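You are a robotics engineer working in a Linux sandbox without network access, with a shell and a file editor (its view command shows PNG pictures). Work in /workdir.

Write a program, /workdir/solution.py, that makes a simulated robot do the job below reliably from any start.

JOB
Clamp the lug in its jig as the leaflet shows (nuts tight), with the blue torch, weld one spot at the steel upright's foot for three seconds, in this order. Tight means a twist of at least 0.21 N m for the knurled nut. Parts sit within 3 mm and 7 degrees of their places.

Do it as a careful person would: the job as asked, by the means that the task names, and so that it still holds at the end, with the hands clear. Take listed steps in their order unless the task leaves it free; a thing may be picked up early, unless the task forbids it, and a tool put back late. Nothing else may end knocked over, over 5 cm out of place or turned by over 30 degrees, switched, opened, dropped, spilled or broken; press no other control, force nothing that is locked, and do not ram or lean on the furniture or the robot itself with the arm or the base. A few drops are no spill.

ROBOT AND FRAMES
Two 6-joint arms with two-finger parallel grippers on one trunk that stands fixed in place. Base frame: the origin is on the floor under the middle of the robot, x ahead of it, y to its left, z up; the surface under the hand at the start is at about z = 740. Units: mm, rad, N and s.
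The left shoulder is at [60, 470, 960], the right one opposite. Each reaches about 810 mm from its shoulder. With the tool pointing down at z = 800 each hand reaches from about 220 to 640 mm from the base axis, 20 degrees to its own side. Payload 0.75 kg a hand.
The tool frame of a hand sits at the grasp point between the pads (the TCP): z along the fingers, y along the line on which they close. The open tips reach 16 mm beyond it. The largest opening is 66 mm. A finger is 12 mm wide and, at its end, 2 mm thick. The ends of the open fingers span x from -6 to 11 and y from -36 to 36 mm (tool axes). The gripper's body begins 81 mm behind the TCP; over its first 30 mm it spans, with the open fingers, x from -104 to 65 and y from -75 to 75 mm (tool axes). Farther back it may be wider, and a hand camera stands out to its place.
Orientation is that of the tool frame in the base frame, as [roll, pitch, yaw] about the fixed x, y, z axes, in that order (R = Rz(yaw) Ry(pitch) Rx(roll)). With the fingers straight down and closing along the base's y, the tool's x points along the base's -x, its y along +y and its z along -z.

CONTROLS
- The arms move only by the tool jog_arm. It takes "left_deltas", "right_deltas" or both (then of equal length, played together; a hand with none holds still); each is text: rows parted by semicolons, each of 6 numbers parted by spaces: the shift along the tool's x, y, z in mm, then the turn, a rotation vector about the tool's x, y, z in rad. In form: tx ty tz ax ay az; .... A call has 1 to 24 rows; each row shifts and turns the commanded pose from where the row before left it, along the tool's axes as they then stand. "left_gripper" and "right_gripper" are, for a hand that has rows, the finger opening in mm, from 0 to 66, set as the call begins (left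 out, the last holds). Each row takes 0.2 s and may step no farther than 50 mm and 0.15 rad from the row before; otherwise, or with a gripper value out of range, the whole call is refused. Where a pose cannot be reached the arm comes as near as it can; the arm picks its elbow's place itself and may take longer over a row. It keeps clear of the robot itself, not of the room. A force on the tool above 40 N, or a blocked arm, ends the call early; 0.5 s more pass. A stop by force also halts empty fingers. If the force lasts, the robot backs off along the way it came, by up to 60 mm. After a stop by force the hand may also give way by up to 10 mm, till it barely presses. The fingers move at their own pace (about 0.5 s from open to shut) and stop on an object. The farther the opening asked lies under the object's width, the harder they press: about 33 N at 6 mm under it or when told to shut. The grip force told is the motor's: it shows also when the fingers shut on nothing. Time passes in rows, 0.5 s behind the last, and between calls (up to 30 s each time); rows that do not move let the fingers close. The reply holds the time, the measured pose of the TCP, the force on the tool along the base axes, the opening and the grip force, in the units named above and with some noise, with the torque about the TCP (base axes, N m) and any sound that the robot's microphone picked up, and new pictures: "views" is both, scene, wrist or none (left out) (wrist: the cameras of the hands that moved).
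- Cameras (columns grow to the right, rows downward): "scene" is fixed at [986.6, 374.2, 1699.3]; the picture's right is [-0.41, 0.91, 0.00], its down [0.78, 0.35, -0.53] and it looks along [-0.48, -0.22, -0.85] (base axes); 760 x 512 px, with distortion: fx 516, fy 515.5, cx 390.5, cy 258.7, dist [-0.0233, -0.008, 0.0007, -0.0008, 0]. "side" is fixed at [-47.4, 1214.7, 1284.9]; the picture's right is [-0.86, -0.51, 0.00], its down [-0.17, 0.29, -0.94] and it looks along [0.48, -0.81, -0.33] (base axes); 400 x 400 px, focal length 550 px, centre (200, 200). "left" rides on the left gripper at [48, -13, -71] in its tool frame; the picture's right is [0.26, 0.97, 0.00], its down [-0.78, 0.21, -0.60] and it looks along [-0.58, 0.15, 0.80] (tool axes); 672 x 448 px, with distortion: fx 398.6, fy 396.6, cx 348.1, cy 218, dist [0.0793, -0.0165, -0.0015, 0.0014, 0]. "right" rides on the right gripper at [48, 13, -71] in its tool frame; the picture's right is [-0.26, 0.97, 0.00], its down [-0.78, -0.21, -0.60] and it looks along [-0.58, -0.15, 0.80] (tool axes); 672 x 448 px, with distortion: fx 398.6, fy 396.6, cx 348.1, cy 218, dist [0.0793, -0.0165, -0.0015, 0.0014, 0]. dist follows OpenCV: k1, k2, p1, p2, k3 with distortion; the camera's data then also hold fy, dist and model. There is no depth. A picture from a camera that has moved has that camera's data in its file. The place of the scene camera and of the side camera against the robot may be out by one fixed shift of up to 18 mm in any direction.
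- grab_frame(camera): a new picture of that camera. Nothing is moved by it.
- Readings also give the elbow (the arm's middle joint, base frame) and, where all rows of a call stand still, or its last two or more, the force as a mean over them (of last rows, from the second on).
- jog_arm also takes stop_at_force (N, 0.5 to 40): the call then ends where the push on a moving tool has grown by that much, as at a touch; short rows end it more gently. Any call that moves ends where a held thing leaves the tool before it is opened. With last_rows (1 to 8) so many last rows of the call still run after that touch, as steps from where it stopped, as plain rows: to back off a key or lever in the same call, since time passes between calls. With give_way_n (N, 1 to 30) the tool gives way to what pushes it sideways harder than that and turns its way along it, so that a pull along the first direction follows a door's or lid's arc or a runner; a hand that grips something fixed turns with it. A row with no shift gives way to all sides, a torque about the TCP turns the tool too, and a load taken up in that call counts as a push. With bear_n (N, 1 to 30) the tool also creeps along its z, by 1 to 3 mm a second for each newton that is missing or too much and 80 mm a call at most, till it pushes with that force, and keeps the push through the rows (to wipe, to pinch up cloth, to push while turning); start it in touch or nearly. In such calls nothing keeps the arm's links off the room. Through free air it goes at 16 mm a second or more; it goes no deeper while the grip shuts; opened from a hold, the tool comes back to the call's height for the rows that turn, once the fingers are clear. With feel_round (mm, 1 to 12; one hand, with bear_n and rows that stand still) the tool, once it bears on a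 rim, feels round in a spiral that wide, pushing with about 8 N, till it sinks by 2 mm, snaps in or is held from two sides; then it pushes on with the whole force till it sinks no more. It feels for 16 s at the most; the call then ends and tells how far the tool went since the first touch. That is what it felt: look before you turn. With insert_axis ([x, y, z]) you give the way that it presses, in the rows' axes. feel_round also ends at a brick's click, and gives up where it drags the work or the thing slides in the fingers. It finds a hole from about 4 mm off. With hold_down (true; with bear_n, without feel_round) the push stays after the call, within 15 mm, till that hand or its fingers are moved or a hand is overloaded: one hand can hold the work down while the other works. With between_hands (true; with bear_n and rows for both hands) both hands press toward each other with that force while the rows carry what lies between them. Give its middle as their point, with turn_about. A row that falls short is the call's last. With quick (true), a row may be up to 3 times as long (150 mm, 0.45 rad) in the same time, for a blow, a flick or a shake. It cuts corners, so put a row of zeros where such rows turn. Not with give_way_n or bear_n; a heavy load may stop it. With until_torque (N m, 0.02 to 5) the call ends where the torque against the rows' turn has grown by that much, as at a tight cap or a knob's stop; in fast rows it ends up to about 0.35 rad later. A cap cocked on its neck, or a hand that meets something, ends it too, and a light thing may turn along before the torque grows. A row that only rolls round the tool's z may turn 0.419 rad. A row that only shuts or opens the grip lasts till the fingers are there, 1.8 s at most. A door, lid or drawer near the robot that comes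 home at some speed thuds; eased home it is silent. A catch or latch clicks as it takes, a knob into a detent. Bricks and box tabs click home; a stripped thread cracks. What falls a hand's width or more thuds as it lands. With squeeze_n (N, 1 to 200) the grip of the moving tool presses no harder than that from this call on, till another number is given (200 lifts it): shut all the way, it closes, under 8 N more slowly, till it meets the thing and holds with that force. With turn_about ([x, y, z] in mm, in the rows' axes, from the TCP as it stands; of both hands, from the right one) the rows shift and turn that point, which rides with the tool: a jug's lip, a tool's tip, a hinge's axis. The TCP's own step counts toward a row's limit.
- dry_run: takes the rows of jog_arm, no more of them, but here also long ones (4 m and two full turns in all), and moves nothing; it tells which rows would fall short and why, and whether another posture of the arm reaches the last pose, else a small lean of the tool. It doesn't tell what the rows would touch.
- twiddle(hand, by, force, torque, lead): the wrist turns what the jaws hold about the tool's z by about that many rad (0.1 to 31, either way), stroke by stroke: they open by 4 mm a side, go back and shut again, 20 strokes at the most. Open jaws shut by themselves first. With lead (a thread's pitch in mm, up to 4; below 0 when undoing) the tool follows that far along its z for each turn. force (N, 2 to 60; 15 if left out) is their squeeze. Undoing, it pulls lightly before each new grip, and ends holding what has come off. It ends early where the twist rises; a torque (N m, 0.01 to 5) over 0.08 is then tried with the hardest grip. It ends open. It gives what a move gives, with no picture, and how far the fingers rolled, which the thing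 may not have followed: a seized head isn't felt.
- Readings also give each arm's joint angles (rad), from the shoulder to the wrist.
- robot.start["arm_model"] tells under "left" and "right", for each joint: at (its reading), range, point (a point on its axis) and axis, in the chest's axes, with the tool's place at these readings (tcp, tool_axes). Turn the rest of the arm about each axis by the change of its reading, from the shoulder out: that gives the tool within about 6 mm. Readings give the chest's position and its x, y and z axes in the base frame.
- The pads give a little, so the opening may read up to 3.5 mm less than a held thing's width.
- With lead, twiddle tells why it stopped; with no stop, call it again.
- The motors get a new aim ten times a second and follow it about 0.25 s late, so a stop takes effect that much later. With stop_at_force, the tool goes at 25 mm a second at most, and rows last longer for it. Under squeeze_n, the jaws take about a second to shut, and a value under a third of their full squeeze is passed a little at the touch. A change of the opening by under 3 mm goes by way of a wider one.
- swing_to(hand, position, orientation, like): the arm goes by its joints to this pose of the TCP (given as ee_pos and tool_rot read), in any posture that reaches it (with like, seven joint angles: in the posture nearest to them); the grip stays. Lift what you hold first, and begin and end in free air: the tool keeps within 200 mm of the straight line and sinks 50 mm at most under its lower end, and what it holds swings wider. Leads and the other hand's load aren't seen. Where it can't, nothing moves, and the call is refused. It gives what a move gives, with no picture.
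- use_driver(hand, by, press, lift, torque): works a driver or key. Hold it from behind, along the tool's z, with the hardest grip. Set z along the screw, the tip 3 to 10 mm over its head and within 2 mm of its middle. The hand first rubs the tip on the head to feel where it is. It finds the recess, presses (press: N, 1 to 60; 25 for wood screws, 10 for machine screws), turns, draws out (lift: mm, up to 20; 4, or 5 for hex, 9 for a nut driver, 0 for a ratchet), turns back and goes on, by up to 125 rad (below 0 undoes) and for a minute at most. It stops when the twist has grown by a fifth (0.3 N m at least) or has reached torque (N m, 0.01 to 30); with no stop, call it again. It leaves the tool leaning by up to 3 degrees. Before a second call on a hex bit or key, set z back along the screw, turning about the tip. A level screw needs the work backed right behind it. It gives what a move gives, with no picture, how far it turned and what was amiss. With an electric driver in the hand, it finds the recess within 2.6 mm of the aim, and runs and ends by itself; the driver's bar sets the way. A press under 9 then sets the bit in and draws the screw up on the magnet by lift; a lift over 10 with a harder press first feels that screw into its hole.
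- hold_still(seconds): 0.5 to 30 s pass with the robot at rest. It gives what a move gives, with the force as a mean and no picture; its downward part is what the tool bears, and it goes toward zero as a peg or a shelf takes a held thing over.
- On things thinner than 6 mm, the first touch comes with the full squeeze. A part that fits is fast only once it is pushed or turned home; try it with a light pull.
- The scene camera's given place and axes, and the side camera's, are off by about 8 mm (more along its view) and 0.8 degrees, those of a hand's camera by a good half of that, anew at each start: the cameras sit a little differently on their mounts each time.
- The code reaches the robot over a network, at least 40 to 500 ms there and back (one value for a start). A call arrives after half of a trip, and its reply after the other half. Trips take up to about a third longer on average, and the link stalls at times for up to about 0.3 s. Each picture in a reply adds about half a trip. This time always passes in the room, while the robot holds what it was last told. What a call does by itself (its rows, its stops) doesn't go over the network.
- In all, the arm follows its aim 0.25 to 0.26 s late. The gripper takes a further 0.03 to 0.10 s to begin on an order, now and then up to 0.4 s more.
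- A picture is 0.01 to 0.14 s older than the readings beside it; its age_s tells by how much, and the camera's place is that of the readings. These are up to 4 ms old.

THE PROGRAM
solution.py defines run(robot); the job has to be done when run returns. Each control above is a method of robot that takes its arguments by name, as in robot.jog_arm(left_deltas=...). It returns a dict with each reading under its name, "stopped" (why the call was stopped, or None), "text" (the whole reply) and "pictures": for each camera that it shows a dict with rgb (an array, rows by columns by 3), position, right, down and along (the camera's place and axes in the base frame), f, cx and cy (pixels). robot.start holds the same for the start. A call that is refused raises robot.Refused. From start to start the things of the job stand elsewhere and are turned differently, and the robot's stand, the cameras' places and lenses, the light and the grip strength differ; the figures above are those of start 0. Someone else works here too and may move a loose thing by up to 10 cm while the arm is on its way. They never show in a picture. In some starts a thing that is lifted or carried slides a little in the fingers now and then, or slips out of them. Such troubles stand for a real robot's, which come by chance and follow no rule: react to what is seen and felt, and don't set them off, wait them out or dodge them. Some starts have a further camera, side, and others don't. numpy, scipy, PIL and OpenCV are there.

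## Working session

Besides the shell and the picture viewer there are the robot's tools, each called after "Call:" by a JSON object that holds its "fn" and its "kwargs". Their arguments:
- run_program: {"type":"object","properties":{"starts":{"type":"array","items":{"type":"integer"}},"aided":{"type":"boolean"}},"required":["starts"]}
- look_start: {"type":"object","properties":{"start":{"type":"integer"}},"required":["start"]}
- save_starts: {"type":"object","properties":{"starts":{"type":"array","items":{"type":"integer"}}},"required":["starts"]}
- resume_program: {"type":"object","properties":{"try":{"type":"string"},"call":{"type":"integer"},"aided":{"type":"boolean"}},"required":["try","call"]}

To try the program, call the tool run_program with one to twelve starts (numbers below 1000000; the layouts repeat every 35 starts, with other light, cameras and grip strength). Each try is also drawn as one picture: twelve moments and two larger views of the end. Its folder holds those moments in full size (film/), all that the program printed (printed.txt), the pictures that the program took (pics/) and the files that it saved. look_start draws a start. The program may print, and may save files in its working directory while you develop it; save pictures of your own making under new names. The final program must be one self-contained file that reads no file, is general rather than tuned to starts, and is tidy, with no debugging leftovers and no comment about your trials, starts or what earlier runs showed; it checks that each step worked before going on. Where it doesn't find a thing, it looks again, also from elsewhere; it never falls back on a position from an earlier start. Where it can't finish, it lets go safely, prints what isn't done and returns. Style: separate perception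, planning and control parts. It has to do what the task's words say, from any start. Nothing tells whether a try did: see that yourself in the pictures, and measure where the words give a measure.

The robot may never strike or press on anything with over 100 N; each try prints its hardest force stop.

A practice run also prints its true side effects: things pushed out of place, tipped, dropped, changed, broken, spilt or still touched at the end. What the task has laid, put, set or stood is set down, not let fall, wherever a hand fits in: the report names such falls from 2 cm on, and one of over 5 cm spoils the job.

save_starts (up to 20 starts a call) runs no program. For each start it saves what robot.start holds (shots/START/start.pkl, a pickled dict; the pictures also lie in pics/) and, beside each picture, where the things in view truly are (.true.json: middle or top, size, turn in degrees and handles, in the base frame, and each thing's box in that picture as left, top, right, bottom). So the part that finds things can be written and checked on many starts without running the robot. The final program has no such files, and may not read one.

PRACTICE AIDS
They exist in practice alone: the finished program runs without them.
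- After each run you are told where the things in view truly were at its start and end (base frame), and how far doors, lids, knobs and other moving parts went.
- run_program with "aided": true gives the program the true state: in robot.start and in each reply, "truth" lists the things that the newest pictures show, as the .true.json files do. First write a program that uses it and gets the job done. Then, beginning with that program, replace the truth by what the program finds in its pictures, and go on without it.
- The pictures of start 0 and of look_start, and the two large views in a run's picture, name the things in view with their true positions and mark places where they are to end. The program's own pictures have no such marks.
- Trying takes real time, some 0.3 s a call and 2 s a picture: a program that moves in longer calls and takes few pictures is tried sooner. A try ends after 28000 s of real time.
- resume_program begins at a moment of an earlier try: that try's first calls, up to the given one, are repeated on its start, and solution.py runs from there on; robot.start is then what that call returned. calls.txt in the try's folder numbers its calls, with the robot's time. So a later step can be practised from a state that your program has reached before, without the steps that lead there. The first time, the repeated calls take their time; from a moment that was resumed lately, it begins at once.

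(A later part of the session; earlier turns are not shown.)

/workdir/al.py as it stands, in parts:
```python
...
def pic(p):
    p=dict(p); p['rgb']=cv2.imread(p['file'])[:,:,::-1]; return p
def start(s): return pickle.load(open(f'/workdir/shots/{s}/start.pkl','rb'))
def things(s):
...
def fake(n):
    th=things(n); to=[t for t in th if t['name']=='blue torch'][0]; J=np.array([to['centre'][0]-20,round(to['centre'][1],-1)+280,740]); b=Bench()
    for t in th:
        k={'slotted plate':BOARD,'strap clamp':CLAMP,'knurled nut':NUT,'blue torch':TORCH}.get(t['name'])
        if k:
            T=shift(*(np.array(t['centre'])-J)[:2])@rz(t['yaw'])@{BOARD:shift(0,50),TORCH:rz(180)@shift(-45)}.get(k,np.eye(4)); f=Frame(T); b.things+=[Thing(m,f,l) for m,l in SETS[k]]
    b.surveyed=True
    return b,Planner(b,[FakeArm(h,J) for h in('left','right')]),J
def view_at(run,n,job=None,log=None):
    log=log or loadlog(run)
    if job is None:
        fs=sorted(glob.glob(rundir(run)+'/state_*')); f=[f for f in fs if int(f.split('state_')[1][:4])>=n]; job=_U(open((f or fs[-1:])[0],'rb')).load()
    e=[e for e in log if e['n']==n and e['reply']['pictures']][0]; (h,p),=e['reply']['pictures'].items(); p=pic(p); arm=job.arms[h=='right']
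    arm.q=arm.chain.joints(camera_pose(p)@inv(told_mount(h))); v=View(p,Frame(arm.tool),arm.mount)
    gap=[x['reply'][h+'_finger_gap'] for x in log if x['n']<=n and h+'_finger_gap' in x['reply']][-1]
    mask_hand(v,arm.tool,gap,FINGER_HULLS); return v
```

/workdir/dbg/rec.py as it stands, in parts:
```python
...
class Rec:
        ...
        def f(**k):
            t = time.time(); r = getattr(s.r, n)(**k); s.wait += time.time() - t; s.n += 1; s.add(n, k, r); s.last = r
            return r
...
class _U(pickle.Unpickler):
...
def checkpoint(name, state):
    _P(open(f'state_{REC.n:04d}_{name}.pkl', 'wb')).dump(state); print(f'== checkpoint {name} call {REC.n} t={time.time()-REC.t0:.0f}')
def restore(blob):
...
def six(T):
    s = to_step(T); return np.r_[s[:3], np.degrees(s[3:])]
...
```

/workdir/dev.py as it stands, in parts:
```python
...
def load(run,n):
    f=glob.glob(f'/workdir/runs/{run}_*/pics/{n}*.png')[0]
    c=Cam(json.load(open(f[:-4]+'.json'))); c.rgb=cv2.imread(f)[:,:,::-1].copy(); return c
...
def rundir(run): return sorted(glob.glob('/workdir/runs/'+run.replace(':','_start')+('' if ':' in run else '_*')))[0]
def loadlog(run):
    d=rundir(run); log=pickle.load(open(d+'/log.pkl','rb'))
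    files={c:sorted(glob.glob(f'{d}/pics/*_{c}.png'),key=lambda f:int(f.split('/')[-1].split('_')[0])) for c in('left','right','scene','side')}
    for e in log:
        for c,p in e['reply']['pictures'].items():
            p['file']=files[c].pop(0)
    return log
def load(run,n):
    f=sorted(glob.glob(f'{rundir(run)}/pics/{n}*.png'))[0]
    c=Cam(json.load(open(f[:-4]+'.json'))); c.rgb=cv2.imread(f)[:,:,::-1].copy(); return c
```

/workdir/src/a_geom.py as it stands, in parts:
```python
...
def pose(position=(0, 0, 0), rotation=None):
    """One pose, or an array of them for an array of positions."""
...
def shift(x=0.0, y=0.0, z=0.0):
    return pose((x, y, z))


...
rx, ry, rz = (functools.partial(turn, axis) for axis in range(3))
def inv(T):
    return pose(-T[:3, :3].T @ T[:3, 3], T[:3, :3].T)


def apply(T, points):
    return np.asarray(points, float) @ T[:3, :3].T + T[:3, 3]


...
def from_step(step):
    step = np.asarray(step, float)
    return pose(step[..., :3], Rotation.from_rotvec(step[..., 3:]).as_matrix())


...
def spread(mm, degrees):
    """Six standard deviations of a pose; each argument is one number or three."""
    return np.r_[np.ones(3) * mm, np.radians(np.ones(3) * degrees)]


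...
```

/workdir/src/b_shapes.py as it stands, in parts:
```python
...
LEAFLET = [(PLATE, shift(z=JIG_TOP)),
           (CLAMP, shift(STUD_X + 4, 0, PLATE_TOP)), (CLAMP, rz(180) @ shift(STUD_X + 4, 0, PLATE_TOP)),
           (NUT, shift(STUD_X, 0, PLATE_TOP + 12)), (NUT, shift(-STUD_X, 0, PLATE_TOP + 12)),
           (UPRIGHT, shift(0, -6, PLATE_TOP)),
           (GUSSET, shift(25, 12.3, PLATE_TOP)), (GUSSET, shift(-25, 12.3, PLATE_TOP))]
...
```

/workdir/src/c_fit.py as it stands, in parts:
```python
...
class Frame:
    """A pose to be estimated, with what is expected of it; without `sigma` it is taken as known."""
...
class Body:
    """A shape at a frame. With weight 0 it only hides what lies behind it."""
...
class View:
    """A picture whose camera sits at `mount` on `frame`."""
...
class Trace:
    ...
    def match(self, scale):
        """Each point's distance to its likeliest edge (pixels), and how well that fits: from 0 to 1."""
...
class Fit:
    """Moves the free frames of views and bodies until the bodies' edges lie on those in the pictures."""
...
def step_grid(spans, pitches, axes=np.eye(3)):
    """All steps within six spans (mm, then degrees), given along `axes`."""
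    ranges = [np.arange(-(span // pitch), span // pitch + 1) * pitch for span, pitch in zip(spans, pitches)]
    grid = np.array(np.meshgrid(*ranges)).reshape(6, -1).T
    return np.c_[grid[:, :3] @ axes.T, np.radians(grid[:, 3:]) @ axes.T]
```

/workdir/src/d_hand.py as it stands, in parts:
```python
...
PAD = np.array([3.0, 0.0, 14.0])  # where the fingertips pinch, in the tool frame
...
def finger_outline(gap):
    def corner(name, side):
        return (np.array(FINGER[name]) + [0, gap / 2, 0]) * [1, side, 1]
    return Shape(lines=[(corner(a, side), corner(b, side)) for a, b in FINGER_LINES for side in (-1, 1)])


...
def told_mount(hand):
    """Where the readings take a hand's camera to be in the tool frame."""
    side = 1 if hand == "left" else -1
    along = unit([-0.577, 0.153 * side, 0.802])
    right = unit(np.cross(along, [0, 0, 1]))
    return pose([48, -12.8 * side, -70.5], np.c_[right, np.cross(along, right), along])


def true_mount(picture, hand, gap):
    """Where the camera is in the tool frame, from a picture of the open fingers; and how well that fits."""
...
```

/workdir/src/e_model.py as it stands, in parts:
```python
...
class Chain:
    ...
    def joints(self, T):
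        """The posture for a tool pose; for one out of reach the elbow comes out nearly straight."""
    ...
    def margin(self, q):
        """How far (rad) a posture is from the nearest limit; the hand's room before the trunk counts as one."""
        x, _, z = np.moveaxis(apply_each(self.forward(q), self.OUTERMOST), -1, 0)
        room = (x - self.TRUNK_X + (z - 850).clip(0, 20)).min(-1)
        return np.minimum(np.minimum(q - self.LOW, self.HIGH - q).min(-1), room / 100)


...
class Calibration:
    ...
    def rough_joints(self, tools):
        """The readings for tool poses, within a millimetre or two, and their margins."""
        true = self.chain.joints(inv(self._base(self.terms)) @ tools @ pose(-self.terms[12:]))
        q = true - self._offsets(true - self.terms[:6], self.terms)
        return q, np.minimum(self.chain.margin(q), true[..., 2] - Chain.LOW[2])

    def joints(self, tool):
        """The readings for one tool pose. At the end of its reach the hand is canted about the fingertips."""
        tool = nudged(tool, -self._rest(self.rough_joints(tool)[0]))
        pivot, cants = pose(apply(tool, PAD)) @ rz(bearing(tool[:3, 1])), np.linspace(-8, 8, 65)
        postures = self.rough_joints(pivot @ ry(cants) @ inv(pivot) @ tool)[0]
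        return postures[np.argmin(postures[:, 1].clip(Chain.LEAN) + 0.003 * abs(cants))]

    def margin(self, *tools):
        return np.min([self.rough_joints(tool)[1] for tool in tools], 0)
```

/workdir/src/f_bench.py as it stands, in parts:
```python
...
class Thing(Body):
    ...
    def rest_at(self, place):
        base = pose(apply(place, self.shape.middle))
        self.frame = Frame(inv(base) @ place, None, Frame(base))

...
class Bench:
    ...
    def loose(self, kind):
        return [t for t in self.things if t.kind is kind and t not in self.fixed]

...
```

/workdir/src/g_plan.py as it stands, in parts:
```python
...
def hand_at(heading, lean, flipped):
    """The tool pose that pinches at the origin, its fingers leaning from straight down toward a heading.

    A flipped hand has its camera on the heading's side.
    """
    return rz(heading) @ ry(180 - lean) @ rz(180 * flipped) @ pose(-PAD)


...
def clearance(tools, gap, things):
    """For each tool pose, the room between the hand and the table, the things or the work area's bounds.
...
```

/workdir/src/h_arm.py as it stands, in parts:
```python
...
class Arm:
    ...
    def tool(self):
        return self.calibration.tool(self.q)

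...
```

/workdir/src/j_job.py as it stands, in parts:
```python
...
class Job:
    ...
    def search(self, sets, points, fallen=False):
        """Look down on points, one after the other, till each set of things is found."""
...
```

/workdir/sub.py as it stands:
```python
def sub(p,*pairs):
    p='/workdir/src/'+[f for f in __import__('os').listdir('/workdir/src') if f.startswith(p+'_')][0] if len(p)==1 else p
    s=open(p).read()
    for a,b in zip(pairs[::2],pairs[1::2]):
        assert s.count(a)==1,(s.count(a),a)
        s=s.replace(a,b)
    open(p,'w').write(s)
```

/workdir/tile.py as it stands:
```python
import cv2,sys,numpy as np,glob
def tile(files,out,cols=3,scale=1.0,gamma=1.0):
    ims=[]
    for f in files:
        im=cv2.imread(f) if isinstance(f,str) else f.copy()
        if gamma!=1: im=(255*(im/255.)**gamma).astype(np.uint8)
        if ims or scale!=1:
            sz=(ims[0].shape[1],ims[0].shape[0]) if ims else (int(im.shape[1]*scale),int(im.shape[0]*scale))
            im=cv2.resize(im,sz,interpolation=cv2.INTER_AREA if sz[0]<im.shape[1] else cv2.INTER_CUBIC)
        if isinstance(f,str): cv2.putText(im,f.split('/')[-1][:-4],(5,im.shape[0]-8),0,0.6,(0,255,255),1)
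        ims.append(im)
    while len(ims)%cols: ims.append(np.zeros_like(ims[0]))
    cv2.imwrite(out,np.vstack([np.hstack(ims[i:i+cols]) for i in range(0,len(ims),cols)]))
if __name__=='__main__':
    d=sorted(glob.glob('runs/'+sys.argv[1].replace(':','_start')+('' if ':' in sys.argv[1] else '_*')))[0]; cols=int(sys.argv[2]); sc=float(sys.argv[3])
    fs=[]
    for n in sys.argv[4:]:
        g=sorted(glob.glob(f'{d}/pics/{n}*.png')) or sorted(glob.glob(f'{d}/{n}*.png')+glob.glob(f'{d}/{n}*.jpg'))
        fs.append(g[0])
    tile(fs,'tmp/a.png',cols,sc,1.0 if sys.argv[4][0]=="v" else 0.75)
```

View /workdir/tmp/a.png

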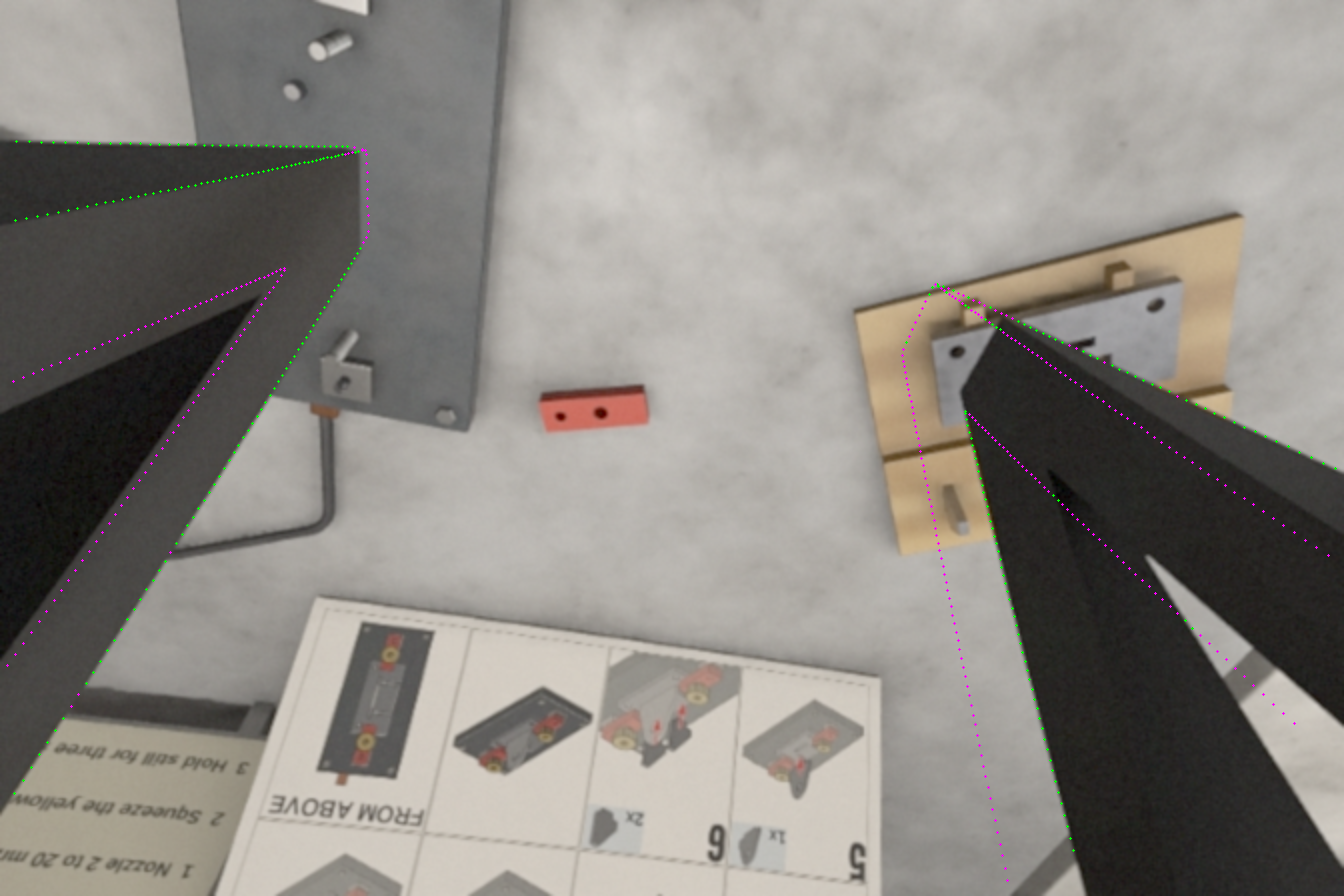

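```bash
cd /workdir; cat > tmp/x.py <<'EOF'
from sub import sub
sub('d','''def true_mount(picture, hand, gap):
    """Where the camera is in the tool frame, from a picture of the open fingers; and how well that fits."""
    mount = Frame(told_mount(hand), spread([9, 9, 15], 0.4))
    view, fingers = View(picture, mount), Body(finger_outline(gap), Frame(np.eye(4)))
    search([view], [fingers], mount, step_grid([8, 8, 12, 0, 0, 0], [0.7, 0.7, 1.5, 1, 1, 1]), 3)
    support = Fit([view], [fingers], (12, 8, 6, 4, 3, 3)).support()[0]
    return mount.local, support
''','''def true_mount(picture, hand, gap):
    """Where the camera is in the tool frame, from a picture of the open fingers; and how well that fits."""
    view, fingers, options = View(picture, None), Body(finger_outline(gap), Frame(np.eye(4))), []
    for guess in itertools.product((-5, 5), (-5, 5), (-18, -9, 0, 9, 18)):
        mount = view.frame = Frame(told_mount(hand) @ pose(guess), spread([9, 9, 15], 0.4))
        search([view], [fingers], mount, step_grid([7, 7, 6, 0, 0, 0], [0.7, 0.7, 1.5, 1, 1, 1]), 3)
        support = Fit([view], [fingers], (12, 8, 6, 4, 3, 3)).support()[0]
        options.append((mount.local, support))
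    return max(options, key=lambda option: option[1])
''')
EOF
python3 - < tmp/x.py; cat > tmp/x.py <<'EOF'
from al import *
out=[];seen=set()
items=[(d,pickle.load(open(d+'/start.pkl','rb'))) for d in sorted(glob.glob('shots/*'))]
for d in sorted(glob.glob('runs/03[34]_*')):
    r=loadlog(d[5:].replace('_start',':'))[0]['reply']; r['pictures']={h:pic(r['pictures'][h]) for h in('left','right')}; items.append((d,r))
print(len(items)); t=time.time()
for d,r in items:
    for h in('left','right'):
        m,s=true_mount(r['pictures'][h],h,r[h+'_finger_gap']); x=six(inv(told_mount(h))@m); out.append(np.r_[x,s])
        if s<0.72 or abs(x[2])>12: print(d,h,x,round(s,2))
out=np.array(out); print(out.mean(0),out.std(0),out.min(0),out.max(0),(time.time()-t)/len(out),sep='\n')
EOF
python3 - < tmp/x.py
```

```text
59
runs/034_start1105 left [ 0.64  1.08 13.93 -0.11  0.49  0.05] 0.85
[ 0.13 -0.07 -0.04 -0.06 -0.    0.01  0.87]
[2.7  2.71 5.2  0.26 0.28 0.29 0.04]
[ -9.84  -9.21 -11.26  -0.75  -0.78  -0.97   0.77]
[ 6.32  5.65 13.93  0.71  1.03  0.74  0.95]
1.1603881726830692
```

```bash
cd /workdir; for k in plate clamp nut upright gusset torch; do echo -n "$k moves: "; cat runs/0{2[0-9],3[0-3]}_start*/printed.txt | grep -c -E "MOVE $k"; echo -n "   slips: "; cat runs/0{2[0-9],3[0-3]}_start*/printed.txt | grep -c "TROUBLE the $k slipped"; done; grep -E "TROUBLE the (upright|gusset|torch) slipped" runs/0{1[0-9],2[0-9],3[0-3]}_start*/printed.txt; W=170 ./pr 034:1088 107 200 | grep -v checkpoint | cut -c1-170 | head -40
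```

```text
plate moves: 48
   slips: 10
clamp moves: 74
   slips: 2
nut moves: 54
   slips: 4
upright moves: 47
   slips: 7
gusset moves: 90
   slips: 0
torch moves: 0
   slips: 0
runs/021_start10/printed.txt:111 TROUBLE the upright slipped out of the fingers
runs/028_start10/printed.txt:164 TROUBLE the upright slipped out of the fingers
runs/028_start10/printed.txt:204 TROUBLE the upright slipped out of the fingers
runs/028_start10/printed.txt:262 TROUBLE the upright slipped out of the fingers
runs/028_start10/printed.txt:323 TROUBLE the upright slipped out of the fingers
runs/028_start10/printed.txt:355 TROUBLE the upright slipped out of the fingers
runs/033_start1062/printed.txt:752 TROUBLE the upright slipped out of the fingers
107 DROP upright [-9.78 209.17 95.32 0.05 2.21 19.86]
109 TROUBLE the upright slipped out of the fingers
120 choose upright [17.5 193.71 123.67 -9.58 -90.45 -102.99] [0.21 193, 0.74 179, 0.13 238] [-5.8 -1.6 -2.5 -3.4 -3.9 -3.2 -3.1 -4.3 -3.3 -3.4 -3.8] TRUE [-121. 167. 27.]
122 choose upright [-127.78 164.18 6.2 14.41 3.07 -158.04] [0.81 123] [3.4 3.9 3.7 3.2 1.5 2.9 1.4 2.3 4.6 0.3] TRUE [-121. 167. 27.] -158.0 111
130 choose upright [-116.92 169.79 6.18 35.31 10.38 -157.84] [0.36 242, 0.36 177, 0.69 161] [-0.8 -0.3 1.2 0.4 -1.1 -1. -1.9 -2.2 -2.1 -1. -0.] TRUE [-121. 167. 27.] -158
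132 choose upright [93.27 152.88 27.82 -3.74 13.9 155.65] [0.65 137] [1.6 1.7 3. 2.5 -0.1 0.3 2.5 1.6 -0.9 2.6] TRUE [-121. 167. 27.] -158.0 111
139 choose upright [116.47 147.32 62.05 6.26 -73.66 -97.59] [0.71 171, 0.72 123, 0.12 232] [-3.4 -1.7 1.1 0.4 1. 0.5 -1. -0. 0.7 -0.7 -2.5] TRUE [-121. 167. 27.] -158.0 1
141 choose upright [112.13 323.39 6.4 7.26 6.24 8.49] [0.71 79] [1.7 2.4 2.2 2.2 -0.9 1.9 1.9 1.7 2.8 1.6] TRUE [-121. 167. 27.] -158.0 111
149 choose upright [150.03 333.46 32.12 59.55 -20.85 -66.16] [0.15 196, 0.86 165, 0.21 232] [-4.3 -0.7 -1.6 -1. -3.6 -2.8 -2.3 -3.6 -2.9 -4.5 -2.8] TRUE [-121. 167. 27.] 
151 choose upright [-127.11 163.26 -1.83 9.27 0.93 -157.82] [0.87 69] [3.9 3.6 2.8 1.5 1.6 2.4 2.4 2.7 2.9 1.4] TRUE [-121. 167. 27.] -158.0 111
158 choose upright [-126.24 166.56 -5.88 15.18 6.33 -159.7] [0.22 238, 0.33 173, 0.77 160] [-0.7 -0.5 0.1 -0.8 0.2 -2.3 -1.3 -2.1 -0.1 -2.3 -0.5] TRUE [-121. 167. 27.] -1
160 choose upright [31.24 51.77 -32.82 -15.69 11.53 -1.64] [0.80 102] [1.7 3. 4.1 4. 3.5 1.5 1.9 1.9 -0. -0.] TRUE [-121. 167. 27.] -158.0 111
167 choose upright [9.92 46.07 -8.41 83.23 52.59 115.38] [0.56 101, 0.57 108, 0.53 92] [-4.4 -1.5 2.7 1.1 1. 1.9 0.7 1.7 1.9 0.2 -0.1] TRUE [-121. 167. 27.] -158.0 111
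169 choose upright [-132.25 145.99 -4.68 -6.31 -13.6 31.03] [0.87 84] [4.3 4.2 3.4 3.2 2.6 0.6 -1. 2.9 0.1 -0.2] TRUE [-121. 167. 27.] -158.0 111
177 choose upright [-126.95 159. -0.05 -3.12 -2.03 15.65] [0.32 200, 0.44 212, 0.32 153] [-5. -1.2 -0.8 -2.4 -2.1 -3.1 -3.8 -3.9 -1.7 -4.2 -1.9] TRUE [-121. 167. 27.] -15
179 choose upright [-125.07 29.32 20.01 -5.65 -3.29 -89.86] [0.74 139] [4. 1.3 4. 2.5 0.9 3.4 3. -1.2 0.4 3.] TRUE [-121. 167. 27.] -158.0 111
186 choose upright [-128.71 22.47 16.88 6.35 6.76 89.73] [0.32 227, 0.26 221, 0.60 103] [-4.3 -1.3 -2.8 -2.2 -2. -2.1 -2.7 -3.3 -3.1 -4.5 -3.6] TRUE [-121. 167. 27.] -158
188 choose upright [-10.63 55.07 -26.77 -16.14 -9.63 1.17] [0.84 54] [3.3 2.8 2.4 1.4 2.8 2.9 2.2 -0.9 2.2 0.5] TRUE [-121. 167. 27.] -158.0 111
196 choose upright [-38.37 61.8 -10.22 -45.32 1.32 -174.06] [0.21 224, 0.58 99, 0.64 110] [-2.4 -2.3 -1.9 -0.1 -2.2 0.1 -1.4 -0.5 -1.5 -1.9 -0.8] TRUE [-121. 167. 27.] -1
198 choose upright [12.29 312.2 8.31 15.43 -0.33 -171.11] [0.71 145] [1.6 3.8 -0.1 1.6 1.3 1.3 2.2 1. -0.1 -0.7] TRUE [-121. 167. 27.] -158.0 111
```

```bash
cd /workdir; cat tile.py; W=170 ./pr 034:1094 184 203 | grep -v checkpoint; W=170 ./pr 034:1102 290 345 | grep -v checkpoint; ls runs/034_start1096/ | grep -E '^v01[23]' | head -5;  ls runs/034_start1102/ | grep -E '^v02[23]'; ls runs/034_start1111/ | grep -E '^v02[012]'; sed -n '199,204p' runs/034_start1094/calls.txt | cut -c1-200
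```

```text
import cv2,sys,numpy as np,glob
def tile(files,out,cols=3,scale=1.0,gamma=1.0):
    ims=[]
    for f in files:
        im=cv2.imread(f) if isinstance(f,str) else f.copy()
        if gamma!=1: im=(255*(im/255.)**gamma).astype(np.uint8)
        if ims or scale!=1:
            sz=(ims[0].shape[1],ims[0].shape[0]) if ims else (int(im.shape[1]*scale),int(im.shape[0]*scale))
            im=cv2.resize(im,sz,interpolation=cv2.INTER_AREA if sz[0]<im.shape[1] else cv2.INTER_CUBIC)
        if isinstance(f,str): cv2.putText(im,f.split('/')[-1][:-4],(5,im.shape[0]-8),0,0.6,(0,255,255),1)
        ims.append(im)
    while len(ims)%cols: ims.append(np.zeros_like(ims[0]))
    cv2.imwrite(out,np.vstack([np.hstack(ims[i:i+cols]) for i in range(0,len(ims),cols)]))
if __name__=='__main__':
    d=sorted(glob.glob('runs/'+sys.argv[1].replace(':','_start')+('' if ':' in sys.argv[1] else '_*')))[0]; cols=int(sys.argv[2]); sc=float(sys.argv[3])
    fs=[]
    for n in sys.argv[4:]:
        g=sorted(glob.glob(f'{d}/pics/{n}*.png')) or sorted(glob.glob(f'{d}/{n}*.png')+glob.glob(f'{d}/{n}*.jpg'))
        fs.append(g[0])
    tile(fs,'tmp/a.png',cols,sc,1.0 if sys.argv[4][0]=="v" else 0.75)
184 locate upright [-87.48 281.96 1.59 83.2 -40.54 -40.37] moved [6.85 -3.86 -1.41 -0.09 -0.07 1.42] 0.82 222 0.82 222 TRUE [-107. 266. 3.] -52.0 90
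184 MOVE upright left final 11.3 pinch 5 head 17 lean 10 camz 0.2 -> head -86 lean 81 camz -0.9
187 locate upright [-88.76 282.35 1.35 83.23 -40.6 -40.56] moved [-1.28 0.39 -0.24 0.1 0.04 -0.15] 0.87 116 0.87 116 TRUE [-107. 266. 3.] -52.0 90
189 locate upright [-88.31 282.46 1.76 83.25 -40.57 -40.53] moved [0.45 0.11 0.4 0.01 -0.01 0.04] 0.82 168 0.82 168 TRUE [-107. 266. 3.] -52.0 90
201 STOP left stopped in row 5 (left hand): the force on the tool passed its limit at 40 N (the readings are from after the stop); the commanded pose is now the measured 
202 TROUBLE the left arm was held up
290 choose gusset [-60.22 313.1 -0.18 -94.56 48.49 94.67] [0.81 80, 0.72 98, 0.76 125] [3.4 6.3 3.6 3.6 6.3 3.3 3. 0.5 0.4 2.6 -0.9] TRUE [-65. 325. 3.] -4.0 90
290 MOVE gusset left [-46.37 282.81 7.4 0. 0. 10.33] 4.8 pinch 0 head 23 lean 49 camz 0.8 -> head 100 lean 49 camz 0.8
292 locate gusset [95.61 367.93 14.14 -0.01 0.68 -67.63] moved [-1.1 0.27 0.08 0.2 0.67 -0.07] 0.29 59 0.70 656 TRUE [98. 370. 32.] -68.0 12
292 TROUBLE the gusset has moved
300 choose board [52.91 349.58 -2.41 -0.88 -0.32 -67.92] [0.81 375] [8. 1.9 1.1 -4. -3.7 -1.8 -3.1 -3.9 -1.8 -2.3] TRUE [57. 349. 10.] -68.0 0
308 choose gusset [95.13 368.61 14.74 -7.23 -10.34 -67.63] [0.58 110, 0.65 78, 0.79 83] [-0.8 4.2 4.4 4.4 2.9 1.4 -1.1 -1.2 1. -1.1 -0.3] TRUE [98. 370. 32.] -68.0 12
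308 MOVE gusset left final 4.1 pinch 0 head -109 lean 16 camz -0.2 -> head -90 lean 10 camz -0.2
310 locate gusset [94.86 368.69 15.47 -7.42 -10.69 -66.76] moved [-0.28 0.08 0.73 -0.38 -0.1 0.85] 0.92 60 0.92 60 TRUE [98. 370. 32.] -68.0 12
312 locate gusset [94.75 367.92 14.76 -7.45 -10.66 -67.79] moved [-0.1 -0.77 -0.71 0.06 -0.05 -1.03] 0.89 128 0.89 128 TRUE [98. 370. 32.] -68.0 12
324 STOP left stopped in row 10 (left hand): the force on the tool passed its limit at 41 N (the readings are from after the stop); the commanded pose is now the measured
325 TROUBLE the left arm was held up
330 TROUBLE the left arm was held up
335 TROUBLE the left arm was held up
v0135a_upright.png
v0135b_upright.png
v0135c_upright.png
v0137a_upright.png
v0220a_upright.png
v0228a_upright.png
v0228b_upright.png
v0228c_upright.png
v0230a_upright.png
v0238a_upright.png
v0238b_upright.png
v0238c_upright.png
v0200a_upright.png
v0208a_upright.png
v0208b_upright.png
v0208c_upright.png
v0212a_upright.png
v0214a_upright.png
v0227a_upright.png
v0227b_upright.png
v0227c_upright.png
199 361.7 s jog_arm
200 364.3 s jog_arm
201 365.9 s jog_arm
202 366.8 s swing_to
203 367.6 s swing_to
204 369.6 s jog_arm
```

```bash
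cd /workdir; cat > tmp/x.py <<'EOF'
from al import *
tile(['runs/034_start1096/v0135b_upright.png','runs/034_start1102/v0238b_upright.png','runs/034_start1111/v0227b_upright.png','runs/034_start1088/v0130b_upright.png','runs/034_start1102/v0312a_gusset.png','runs/034_start1094/v0189a_upright.png'],'tmp/a.png',3,0.75)
EOF
python3 - < tmp/x.py; cat tmp/sl.py; S="034:1094,upright,197,203" python3 - < tmp/sl.py;  S="034:1102,gusset,318,332" python3 - < tmp/sl.py
```

```text
from al import *
import os
for spec in os.environ['S'].split():
    run,name,a,b=spec.split(','); print('---',run,name); log=loadlog(run)
    for e in log:
        if int(a)<=e['n']<=int(b):
            r=e['reply']; h=[k.split('_')[0] for k in e['args'] if k.endswith('deltas')] or [e['args'].get('hand') or e['args'].get('camera')]; h=h[0]
            if h+'_ee_pos' not in r: continue
            tr=[t for t in r.get('truth',[]) if t['name'].endswith(name)]
            t=min(tr,key=lambda t:np.linalg.norm(np.array(t['centre'])-r[h+'_ee_pos'])) if tr else None
            print(e['n'],e['name'][:3],h,'rows',len(e['args'].get(h+'_deltas','').split(';')),'t %.1f'%r['time'],np.round(r[h+'_ee_pos']),'gap',r[h+'_finger_gap'],'F',r[h+'_finger_force'],r[h+'_force'],t and (t['centre'],t['yaw'],t['tilt']),(r['stopped'] or '')[:20])
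--- 034:1094 upright
197 jog left rows 9 t 356.4 [426. 255. 763.] gap 26.2 F 2.4 [-10.0, 3.9, 24.3] ([443.0, 284.0, 743.0], -51.0, 90) 
198 jog left rows 10 t 359.1 [426. 255. 762.] gap 26.2 F 2.5 [-8.0, 0.8, 32.8] ([443.0, 284.0, 743.0], -51.0, 90) 
199 jog left rows 10 t 361.7 [426. 255. 762.] gap 25.8 F 1.6 [-8.6, 2.9, 34.2] ([443.0, 284.0, 743.0], -51.0, 90) 
200 jog left rows 10 t 364.3 [426. 254. 762.] gap 25.8 F 1.6 [-6.6, 1.6, 38.5] ([443.0, 284.0, 743.0], -51.0, 90) 
201 jog left rows 10 t 365.9 [426. 254. 763.] gap 25.7 F 0.0 [-1.3, 0.6, 5.1] ([444.0, 284.0, 743.0], -51.0, 90) stopped in row 5 (le
202 swi left rows 1 t 366.8 [426. 254. 763.] gap 25.8 F 1.1 [-5.5, 1.7, 21.5] ([444.0, 284.0, 743.0], -51.0, 90) 
203 swi left rows 1 t 367.6 [427. 254. 763.] gap 25.8 F 1.6 [-6.4, 1.4, 23.5] ([444.0, 284.0, 743.0], -51.0, 90) 
--- 034:1102 gusset
318 jog left rows 7 t 768.9 [545. 394. 810.] gap 21.1 F 2.6 [-0.3, -1.0, 12.0] ([546.0, 384.0, 771.0], -68.0, 10) 
319 jog left rows 6 t 770.8 [545. 394. 809.] gap 21.3 F 2.4 [-0.6, -1.9, 15.9] ([545.0, 384.0, 771.0], -68.0, 9) 
320 jog left rows 7 t 772.9 [549. 385. 806.] gap 21.7 F 4.3 [1.5, -2.6, 22.4] ([547.0, 380.0, 771.0], -68.0, 26) 
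321 jog left rows 20 t 777.6 [551. 383. 804.] gap 22.4 F 6.1 [1.3, -4.6, 28.1] ([548.0, 379.0, 770.0], -67.0, 32) 
322 jog left rows 20 t 782.3 [550. 383. 804.] gap 23.0 F 8.0 [0.5, -6.3, 32.1] ([547.0, 379.0, 770.0], -67.0, 31) 
323 jog left rows 19 t 786.8 [550. 384. 803.] gap 23.6 F 9.4 [5.0, -8.9, 37.9] ([547.0, 379.0, 770.0], -67.0, 32) 
324 jog left rows 18 t 789.3 [533. 399. 779.] gap 22.0 F 0.1 [-0.7, -2.7, 25.5] ([540.0, 396.0, 771.0], -67.0, 2) stopped in row 10 (l
325 swi left rows 1 t 790.3 [535. 402. 779.] gap 21.1 F 0.1 [6.7, -8.2, 23.9] ([540.0, 397.0, 771.0], -68.0, 0) 
326 swi left rows 1 t 791.2 [534. 402. 779.] gap 20.7 F 0.1 [1.9, -9.7, 24.4] ([540.0, 398.0, 771.0], -68.0, 0) 
327 jog left rows 2 t 792.5 [534. 403. 780.] gap 32.3 F 0.1 [0.1, -6.8, 26.0] ([537.0, 404.0, 771.0], -68.0, 0) 
328 jog left rows 9 t 795.0 [524. 436. 787.] gap 34.4 F 0.0 [0.0, -0.1, -3.3] ([532.0, 424.0, 771.0], -67.0, 1) 
329 jog left rows 1 t 796.1 [525. 437. 787.] gap 65.9 F 0.0 [2.6, 0.2, -2.8] ([532.0, 424.0, 771.0], -67.0, 0) 
330 jog left rows 13 t 799.3 [297. 491. 952.] gap 65.9 F 0.0 [4.6, 0.6, 0.6] ([380.0, 345.0, 743.0], -4.0, 90) 
331 swi left rows 1 t 800.3 [288. 507. 937.] gap 65.9 F 0.1 [-0.7, -0.2, 1.5] ([380.0, 345.0, 743.0], -4.0, 90) 
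332 jog left rows 4 t 801.8 [304. 489. 960.] gap 65.9 F 0.2 [0.7, 0.0, -2.3] ([380.0, 345.0, 743.0], -4.0, 90) 
```

View /workdir/tmp/a.png

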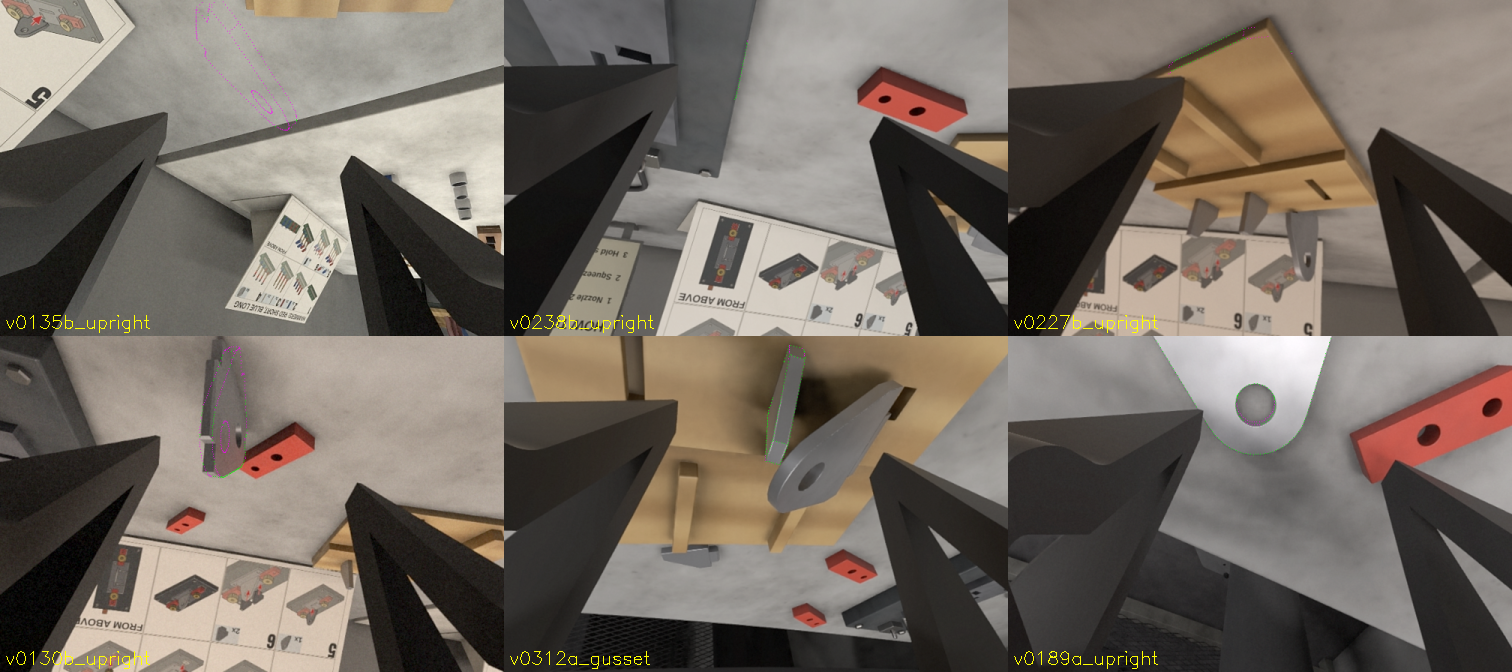

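```bash
cd /workdir; cat > tmp/x.py <<'EOF'
from al import *
import re
for run,a,b,st in (('034:1094',187,202,203),('034:1094',216,233,203),('034:1094',247,263,203),('034:1085',140,155,0),('034:1085',168,184,0),('034:1095',203,218,0),('034:1100',122,138,0),('034:1088',730,744,0)):
    log=loadlog(run); fs=sorted(glob.glob(rundir(run)+'/state_*')); f=[f for f in fs if int(f.split('state_')[1][:4])>=a+3][0]; job=_U(open(f,'rb')).load(); arm=job.arms[0]
    ls=[l for l in open(rundir(run)+'/printed.txt') if re.match(r'\d+ locate upright',l) and a<=int(l.split()[0])<=b]
    s=np.array(ls[-1].split('[')[1].split(']')[0].split(),float); P=from_step(np.r_[s[:3],np.radians(s[3:])]); n0=int(ls[-1].split()[0])
    print('--',run,a,s[:3])
    for e in log:
        if n0+1<e['n']<=b and 'left_ee_pos' in e['reply'] and e['name']=='jog_arm':
            r=e['reply']; q=arm.chain.joints(pose(r['left_ee_pos'],Rotation.from_euler('xyz',r['left_tool_rot']).as_matrix())); T=inv(P)@arm.calibration.tool(q); g=r['left_finger_gap']
            tips=apply(T,np.array([[3.1,g/2+.9,16.6],[3.1,-g/2-.9,16.6]]))-[0,0,43.2]; k=np.argmin(np.hypot(tips[:,0],tips[:,2]))
            if abs(tips[k,1])<9: print(e['n'],k,tips[k].round(1),g,r['left_finger_force'],r['left_force'])
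EOF
python3 - < tmp/x.py
```

```text
Traceback (most recent call last):
  File "<stdin>", line 4, in <module>
NameError: name '_U' is not defined
```

```bash
cd /workdir; sed -i 's/^import re$/import re; from al import _U/' tmp/x.py; python3 - < tmp/x.py
```

```text
-- 034:1094 187 [-88.31 282.46   1.76]
195 1 [1.6 5.1 0.9] 25.7 0.7 [-5.0, 2.9, 8.7]
196 1 [ 3.2  5.  -0.2] 26.0 2.3 [-6.7, 3.2, 18.2]
197 1 [ 4.3  4.8 -0.9] 26.2 2.4 [-10.0, 3.9, 24.3]
198 1 [ 4.5  4.6 -1.3] 26.2 2.5 [-8.0, 0.8, 32.8]
199 1 [ 4.8  4.6 -1.3] 25.8 1.6 [-8.6, 2.9, 34.2]
200 1 [ 4.9  4.6 -1.4] 25.8 1.6 [-6.6, 1.6, 38.5]
201 1 [ 4.8  5.3 -1.2] 25.7 0.0 [-1.3, 0.6, 5.1]
-- 034:1094 216 [-83.97 281.92   1.87]
226 1 [0.9 5.2 1.4] 25.0 1.0 [-7.4, 2.8, 10.4]
227 1 [ 4.   4.8 -0.4] 25.5 2.3 [-8.7, 3.8, 19.9]
228 1 [ 5.5  4.8 -1.8] 25.3 0.9 [-6.2, 1.0, 24.0]
229 1 [ 5.5  4.6 -1.9] 25.5 2.1 [-8.5, 2.5, 32.4]
230 1 [ 5.6  4.6 -2.1] 25.2 0.9 [-7.7, 0.0, 36.6]
231 1 [ 5.7  4.7 -2. ] 24.8 0.3 [-8.3, 0.7, 34.0]
232 1 [ 5.7  5.2 -1.9] 25.0 0.7 [-1.6, 0.1, 5.7]
-- 034:1094 247 [-81.18 281.81   0.94]
255 0 [ 0.3  0.9 -0.2] 25.8 0.0 [-0.6, -1.3, 1.5]
256 0 [-0.1 -0.3 -0.6] 25.5 0.1 [-6.9, 4.4, 5.9]
257 0 [-0.  -0.5 -0.7] 25.2 0.0 [-4.2, -0.5, 10.9]
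258 0 [-0.  -0.4 -0.8] 25.0 0.1 [-4.1, -1.6, 15.1]
259 0 [-0.1 -0.5 -0.8] 25.0 0.2 [-4.4, -0.3, 16.9]
260 0 [ 1.1 -0.2 -1.2] 26.4 1.5 [-2.8, -0.5, 16.8]
261 0 [ 1.3 -0.1 -1.3] 26.5 2.2 [-3.3, -0.7, 18.8]
262 0 [-5.9 -0.3  1.4] 15.0 32.7 [-4.9, 0.7, 20.9]
-- 034:1085 140 [58.35 98.12 12.5 ]
149 1 [0.6 0.8 1.1] 25.0 0.1 [-4.6, 2.5, 3.0]
150 1 [ 1.6 -1.1 -1.4] 24.8 0.0 [-5.2, 3.0, 4.1]
151 1 [ 2.3 -1.8 -2. ] 25.0 0.9 [3.3, -1.7, 3.2]
152 1 [ 1.7 -1.7 -1.2] 25.0 0.7 [2.5, -0.5, 4.8]
153 1 [ 1.1 -3.   1.2] 25.0 0.1 [-2.4, 0.2, 2.3]
154 1 [10.2 -1.1  9.5] 0.0 25.8 [-0.9, -0.2, 2.6]
-- 034:1085 168 [ 51.91 103.45   1.46]
175 0 [1.1 1.6 0.3] 25.7 0.1 [-6.5, 3.4, 0.6]
176 0 [ 0.9  0.1 -0.7] 25.7 0.9 [-4.6, 2.5, 4.7]
177 0 [ 0.9 -0.  -0.7] 25.7 0.3 [-6.3, 5.4, 4.0]
178 0 [ 1.1 -0.1 -0.8] 25.9 1.6 [-5.9, 2.3, 7.0]
179 0 [ 0.8 -0.1 -0.7] 25.6 0.1 [-4.1, 1.3, 8.4]
180 0 [ 0.9 -0.2 -0.8] 25.7 0.0 [-2.9, -1.1, 11.2]
181 0 [ 1.  -0.2 -0.9] 25.9 0.4 [-2.1, -1.2, 11.9]
182 0 [-7.5 -0.3  1.3] 14.9 33.0 [-8.2, 3.8, 12.6]
-- 034:1095 203 [ 36.71 439.29  23.6 ]
214 0 [-0.9  2.   1. ] 25.2 0.0 [0.4, -0.4, 2.5]
215 0 [ 1.  -2.6 -2.5] 25.2 0.0 [-3.0, 0.2, 1.8]
216 0 [ 2.1 -0.4  1.9] 25.2 0.0 [-8.9, 2.0, 2.3]
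217 0 [ 1.6 -1.7  1.6] 25.2 0.0 [8.6, -1.4, -2.5]
218 0 [ 0.7 -4.  -0.1] 25.2 0.0 [9.5, -2.2, -2.7]
-- 034:1100 122 [139.29 396.27  17.78]
129 0 [-0.7  1.9 -0.5] 25.1 0.0 [-4.0, 1.1, 1.7]
130 0 [-0.   1.9 -2.4] 25.4 1.1 [-0.8, -0.8, 10.8]
131 0 [-0.1  1.9 -2.6] 25.4 0.9 [-1.0, -0.5, 12.4]
132 0 [-0.   1.9 -2.6] 25.4 0.8 [-1.3, -0.6, 15.8]
133 0 [-0.3  1.9 -2.7] 25.1 0.8 [-1.6, -0.8, 17.4]
134 0 [-0.2  1.9 -3. ] 25.4 1.0 [-9.8, 0.5, 15.9]
135 0 [-0.1  1.6 -3.1] 25.4 1.0 [-2.1, 0.9, 21.6]
136 0 [-5.3  1.8 -2. ] 14.6 32.7 [-2.4, 1.2, 20.9]
-- 034:1088 730 [-12.36 400.14   1.3 ]
```

```bash
cd /workdir; cat > tmp/x.py <<'EOF'
from al import *
b,p,J=fake(19); print(J,p.arms[0].chain.links,p.arms[0].chain.shoulder, start(19)['arm_model']['left']['range'], start(19)['chest position'])
for k,s in LEAFLET[:6]:
    t=b.loose(k)[0]; t.rest_at(s); b.fixed.append(t)
for seat in (LEAFLET[6][1],LEAFLET[7][1]):
  for arm in p.arms:
    res=[]
    for (py,pz) in ((-3,16),(3,12),(8,8),(11,6),(-6,24),(-9,30),(0,22)):
        L,F,D=np.array(list(itertools.product(range(-90,91,3),(0,1),np.arange(-24,25,1)))).T
        T=seat@shift(0,py,pz)@rz(90)@hand_at(0,L,F)@pose(PAD)@rx(D)@pose(-PAD)
        m=arm.calibration.margin(T); ok=m>0
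        ok[ok]=clearance(T[ok],6,b.fixed)>0
        if ok.any():
            i=np.flatnonzero(ok)[np.argmin(abs(D[ok])-m[ok])]; print(seat[0,3],arm.hand,(py,pz),'lean',L[i],F[i],'dev',D[i],arm.calibration.rough_joints(T[i])[0])
EOF
python3 - < tmp/x.py; for n in 19 54 89; do python3 -c "
import pickle,os
if os.path.exists('shots/$n'): print(pickle.load(open('shots/$n/start.pkl','rb'))['chest position'])"; done
```

```text
[545. -80. 740.] [305.9  300.05 199.75] [ 60. 470. 960.] [[-3.05433, 3.05433], [-1.81514, 1.22173], [0.0, 0.0], [0.03491, 3.10669], [-3.05433, 3.05433], [-1.8326, 2.19911], [-3.05433, 3.05433]] [0.2, -0.2, 960.0]
25.0 left (-3, 16) lean -60 1 dev -15 [-0.67  1.44  0.51 -1.22  0.55  1.63]
25.0 left (3, 12) lean -57 1 dev -14 [-0.67  1.44  0.49 -1.09  0.58  1.53]
25.0 left (8, 8) lean -57 1 dev -14 [-0.66  1.43  0.52 -1.13  0.58  1.57]
25.0 left (11, 6) lean -51 0 dev 14 [-0.67  1.43  0.49 -0.9   0.6  -1.76]
25.0 left (-6, 24) lean -60 1 dev -15 [-0.68  1.43  0.5  -1.19  0.56  1.59]
25.0 left (-9, 30) lean -60 1 dev -15 [-0.68  1.43  0.48 -1.16  0.56  1.55]
25.0 left (0, 22) lean -60 1 dev -13 [-0.66  1.44  0.48 -1.18  0.61  1.59]
25.0 right (3, 12) lean 33 1 dev 0 [0.51 1.31 0.53 0.57 1.07 1.86]
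25.0 right (8, 8) lean -3 0 dev 24 [ 0.79  1.4   0.31 -0.35  1.19 -0.7 ]
25.0 right (11, 6) lean 0 0 dev 22 [ 0.77  1.4   0.31 -0.29  1.17 -0.72]
25.0 right (-9, 30) lean 30 1 dev 0 [0.51 1.27 0.54 0.51 1.12 1.9 ]
25.0 right (0, 22) lean 48 0 dev 0 [ 0.45  1.26  0.72  0.94  0.97 -1.61]
-25.0 left (-3, 16) lean -57 0 dev 0 [-0.66  1.43  0.5  -1.11  0.83 -1.6 ]
-25.0 left (3, 12) lean -57 0 dev 0 [-0.66  1.42  0.54 -1.13  0.82 -1.56]
-25.0 left (8, 8) lean -57 1 dev 0 [-0.65  1.41  0.55 -1.14  0.82  1.59]
-25.0 left (11, 6) lean -54 0 dev 0 [-0.65  1.4   0.56 -1.06  0.83 -1.6 ]
-25.0 left (-6, 24) lean -60 1 dev 0 [-0.66  1.42  0.5  -1.17  0.83  1.58]
-25.0 left (-9, 30) lean -60 0 dev 0 [-0.66  1.42  0.5  -1.17  0.83 -1.56]
-25.0 left (0, 22) lean -57 0 dev 0 [-0.66  1.4   0.53 -1.11  0.83 -1.59]
-25.0 right (-3, 16) lean -6 0 dev 11 [ 0.79  1.35  0.34 -0.21  1.4  -0.76]
-25.0 right (3, 12) lean 33 1 dev 0 [0.56 1.12 0.93 0.64 0.88 1.76]
-25.0 right (8, 8) lean 6 0 dev 3 [ 0.72  1.34  0.36  0.05  1.33 -0.86]
-25.0 right (11, 6) lean 6 0 dev 4 [ 0.72  1.34  0.38  0.03  1.3  -0.85]
-25.0 right (-6, 24) lean -6 0 dev 12 [ 0.79  1.3   0.41 -0.23  1.36 -0.75]
-25.0 right (-9, 30) lean 30 1 dev 0 [0.55 1.07 0.93 0.56 0.93 1.83]
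-25.0 right (0, 22) lean 48 0 dev 0 [ 0.49  1.09  1.07  1.06  0.85 -1.77]
[0.2, -0.2, 960.0]
```

```bash
cd /workdir; cat > tmp/x.py <<'EOF'
from al import *
F=[];T=[];big=[]
for d in sorted(glob.glob('runs/033_*')):
    run=d[5:].replace('_start',':')
    for e in loadlog(run):
        c=e.get('ctl')
        if c and c['free']:
            f=e['reply'][c['hand']+'_force']; F.append(f); T.append(c['trim'])
            if f[2]>11: big.append((run[4:],e['n'],f[2]))
F=np.array(F);print(len(F),np.percentile(F,[0.1,1,50,95,99,99.9],axis=0),np.percentile(np.abs(T)*1000,[50,95,99,99.9,100],axis=0),big,sep='\n')
EOF
python3 - < tmp/x.py
```

```text
4802
[[-12.24 -12.82  -7.92]
 [-10.8  -10.    -4.6 ]
 [ -0.05   0.2    1.  ]
 [  8.     9.1    2.8 ]
 [ 10.8   10.6    3.7 ]
 [ 12.52  11.62  12.68]]
[[  2.25   5.28   7.32   3.55   5.08   4.56]
 [ 15.01  22.31  39.89  15.15  23.72  19.96]
 [ 24.68  49.09  79.77  26.66  38.37  30.62]
 [ 32.29  58.52 106.86  41.44  48.1   39.57]
 [ 44.73  61.82 110.6   67.26  51.82  53.15]]
[('1071', 449, 12.1), ('1071', 450, 15.0), ('1071', 451, 20.1), ('1071', 452, 22.5), ('1071', 453, 24.9), ('1071', 454, 26.7)]
```

```bash
cd /workdir; cat > tmp/x.py <<'EOF'
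from al import *
for d in sorted(glob.glob('runs/033_*'))[:7]:
    run=d[5:].replace('_start',':'); L=[e for e in loadlog(run) if e.get('ctl')]
    ns=[e['n'] for e in L if abs(e['ctl']['trim'][2])>0.045]
    e=max(L,key=lambda e:abs(e['ctl']['trim'][2])); c=e['ctl']
    print(run,[n for i,n in enumerate(ns) if i==0 or i==len(ns)-1 or n-ns[i-1]>8 or ns[i+1]-n>8],'max',e['n'],c['q'],(c['trim']*1000).round(),((c['wanted']-c['q'])*1000).round())
EOF
python3 - < tmp/x.py; grep -E "checkpoint" runs/033_start1051/printed.txt | tr '\n' ' ' | sed 's/== checkpoint//g; s/call//g'
```

```text
033:1051 [592, 706, 721, 813, 857, 938] max 662 [ 0.86  1.19  0.64  0.04  1.34 -0.2 ] [  4. -51. 111.  -4. -48.  -0.] [  1.   1. -19.   2.  17.  -2.]
033:1054 [574, 663, 680, 718, 795] max 631 [ 0.87  1.18  0.65  0.04  1.33 -0.21] [ -4. -36.  85.  -2. -44.  -2.] [  1.   1. -15.  -1.  12.   4.]
033:1055 [] max 859 [0.1  0.69 1.39 0.31 1.05 1.49] [  4. -15.  22.  -5. -12.   5.] [ 2. -3. -1. -3. -1. -2.]
033:1056 [484, 513] max 489 [-0.87  1.34  0.43  0.56  0.96 -1.1 ] [  4.  16. -49.  -6.  23.  15.] [-0. -4. 18.  8. -5. -8.]
033:1058 [] max 594 [ 0.86  0.91  1.17  0.07  1.1  -0.17] [  8. -18.  42.   7. -22.   4.] [  1.  -3. -12.   1.   3. -10.]
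033:1059 [] max 466 [-0.57  1.35  0.51 -0.68  0.68  1.02] [ -1.  17. -44. -28.  23.  39.] [ -5.   3. -10.  48.   3. -67.]
033:1062 [] max 640 [-0.89  1.3   0.4   0.16  1.36 -1.27] [ -7.  10. -30.  -5.  36.  -2.] [  0.  -2.   7.   1. -14.   0.]
 survey  42 t=129  taken  53 t=151  step0  98 t=257  taken  111 t=292  taken  142 t=352  step1  232 t=555  taken  251 t=587  step2  284 t=674  taken  298 t=703  on_stud  330 t=783  run_down  447 t=1139  step3  491 t=1195  taken  503 t=1214  on_stud  524 t=1258  run_down  651 t=1609  step4  705 t=1746  taken  717 t=1778  step5  813 t=2144  taken  830 t=2188  step6  857 t=2292  taken  868 t=2320  step7  901 t=2436  step8  903 t=2444  step9  903 t=2444  step10  903 t=2444  step11  903 t=2444  aimed  950 t=2615  step12  986 t=2737 
```

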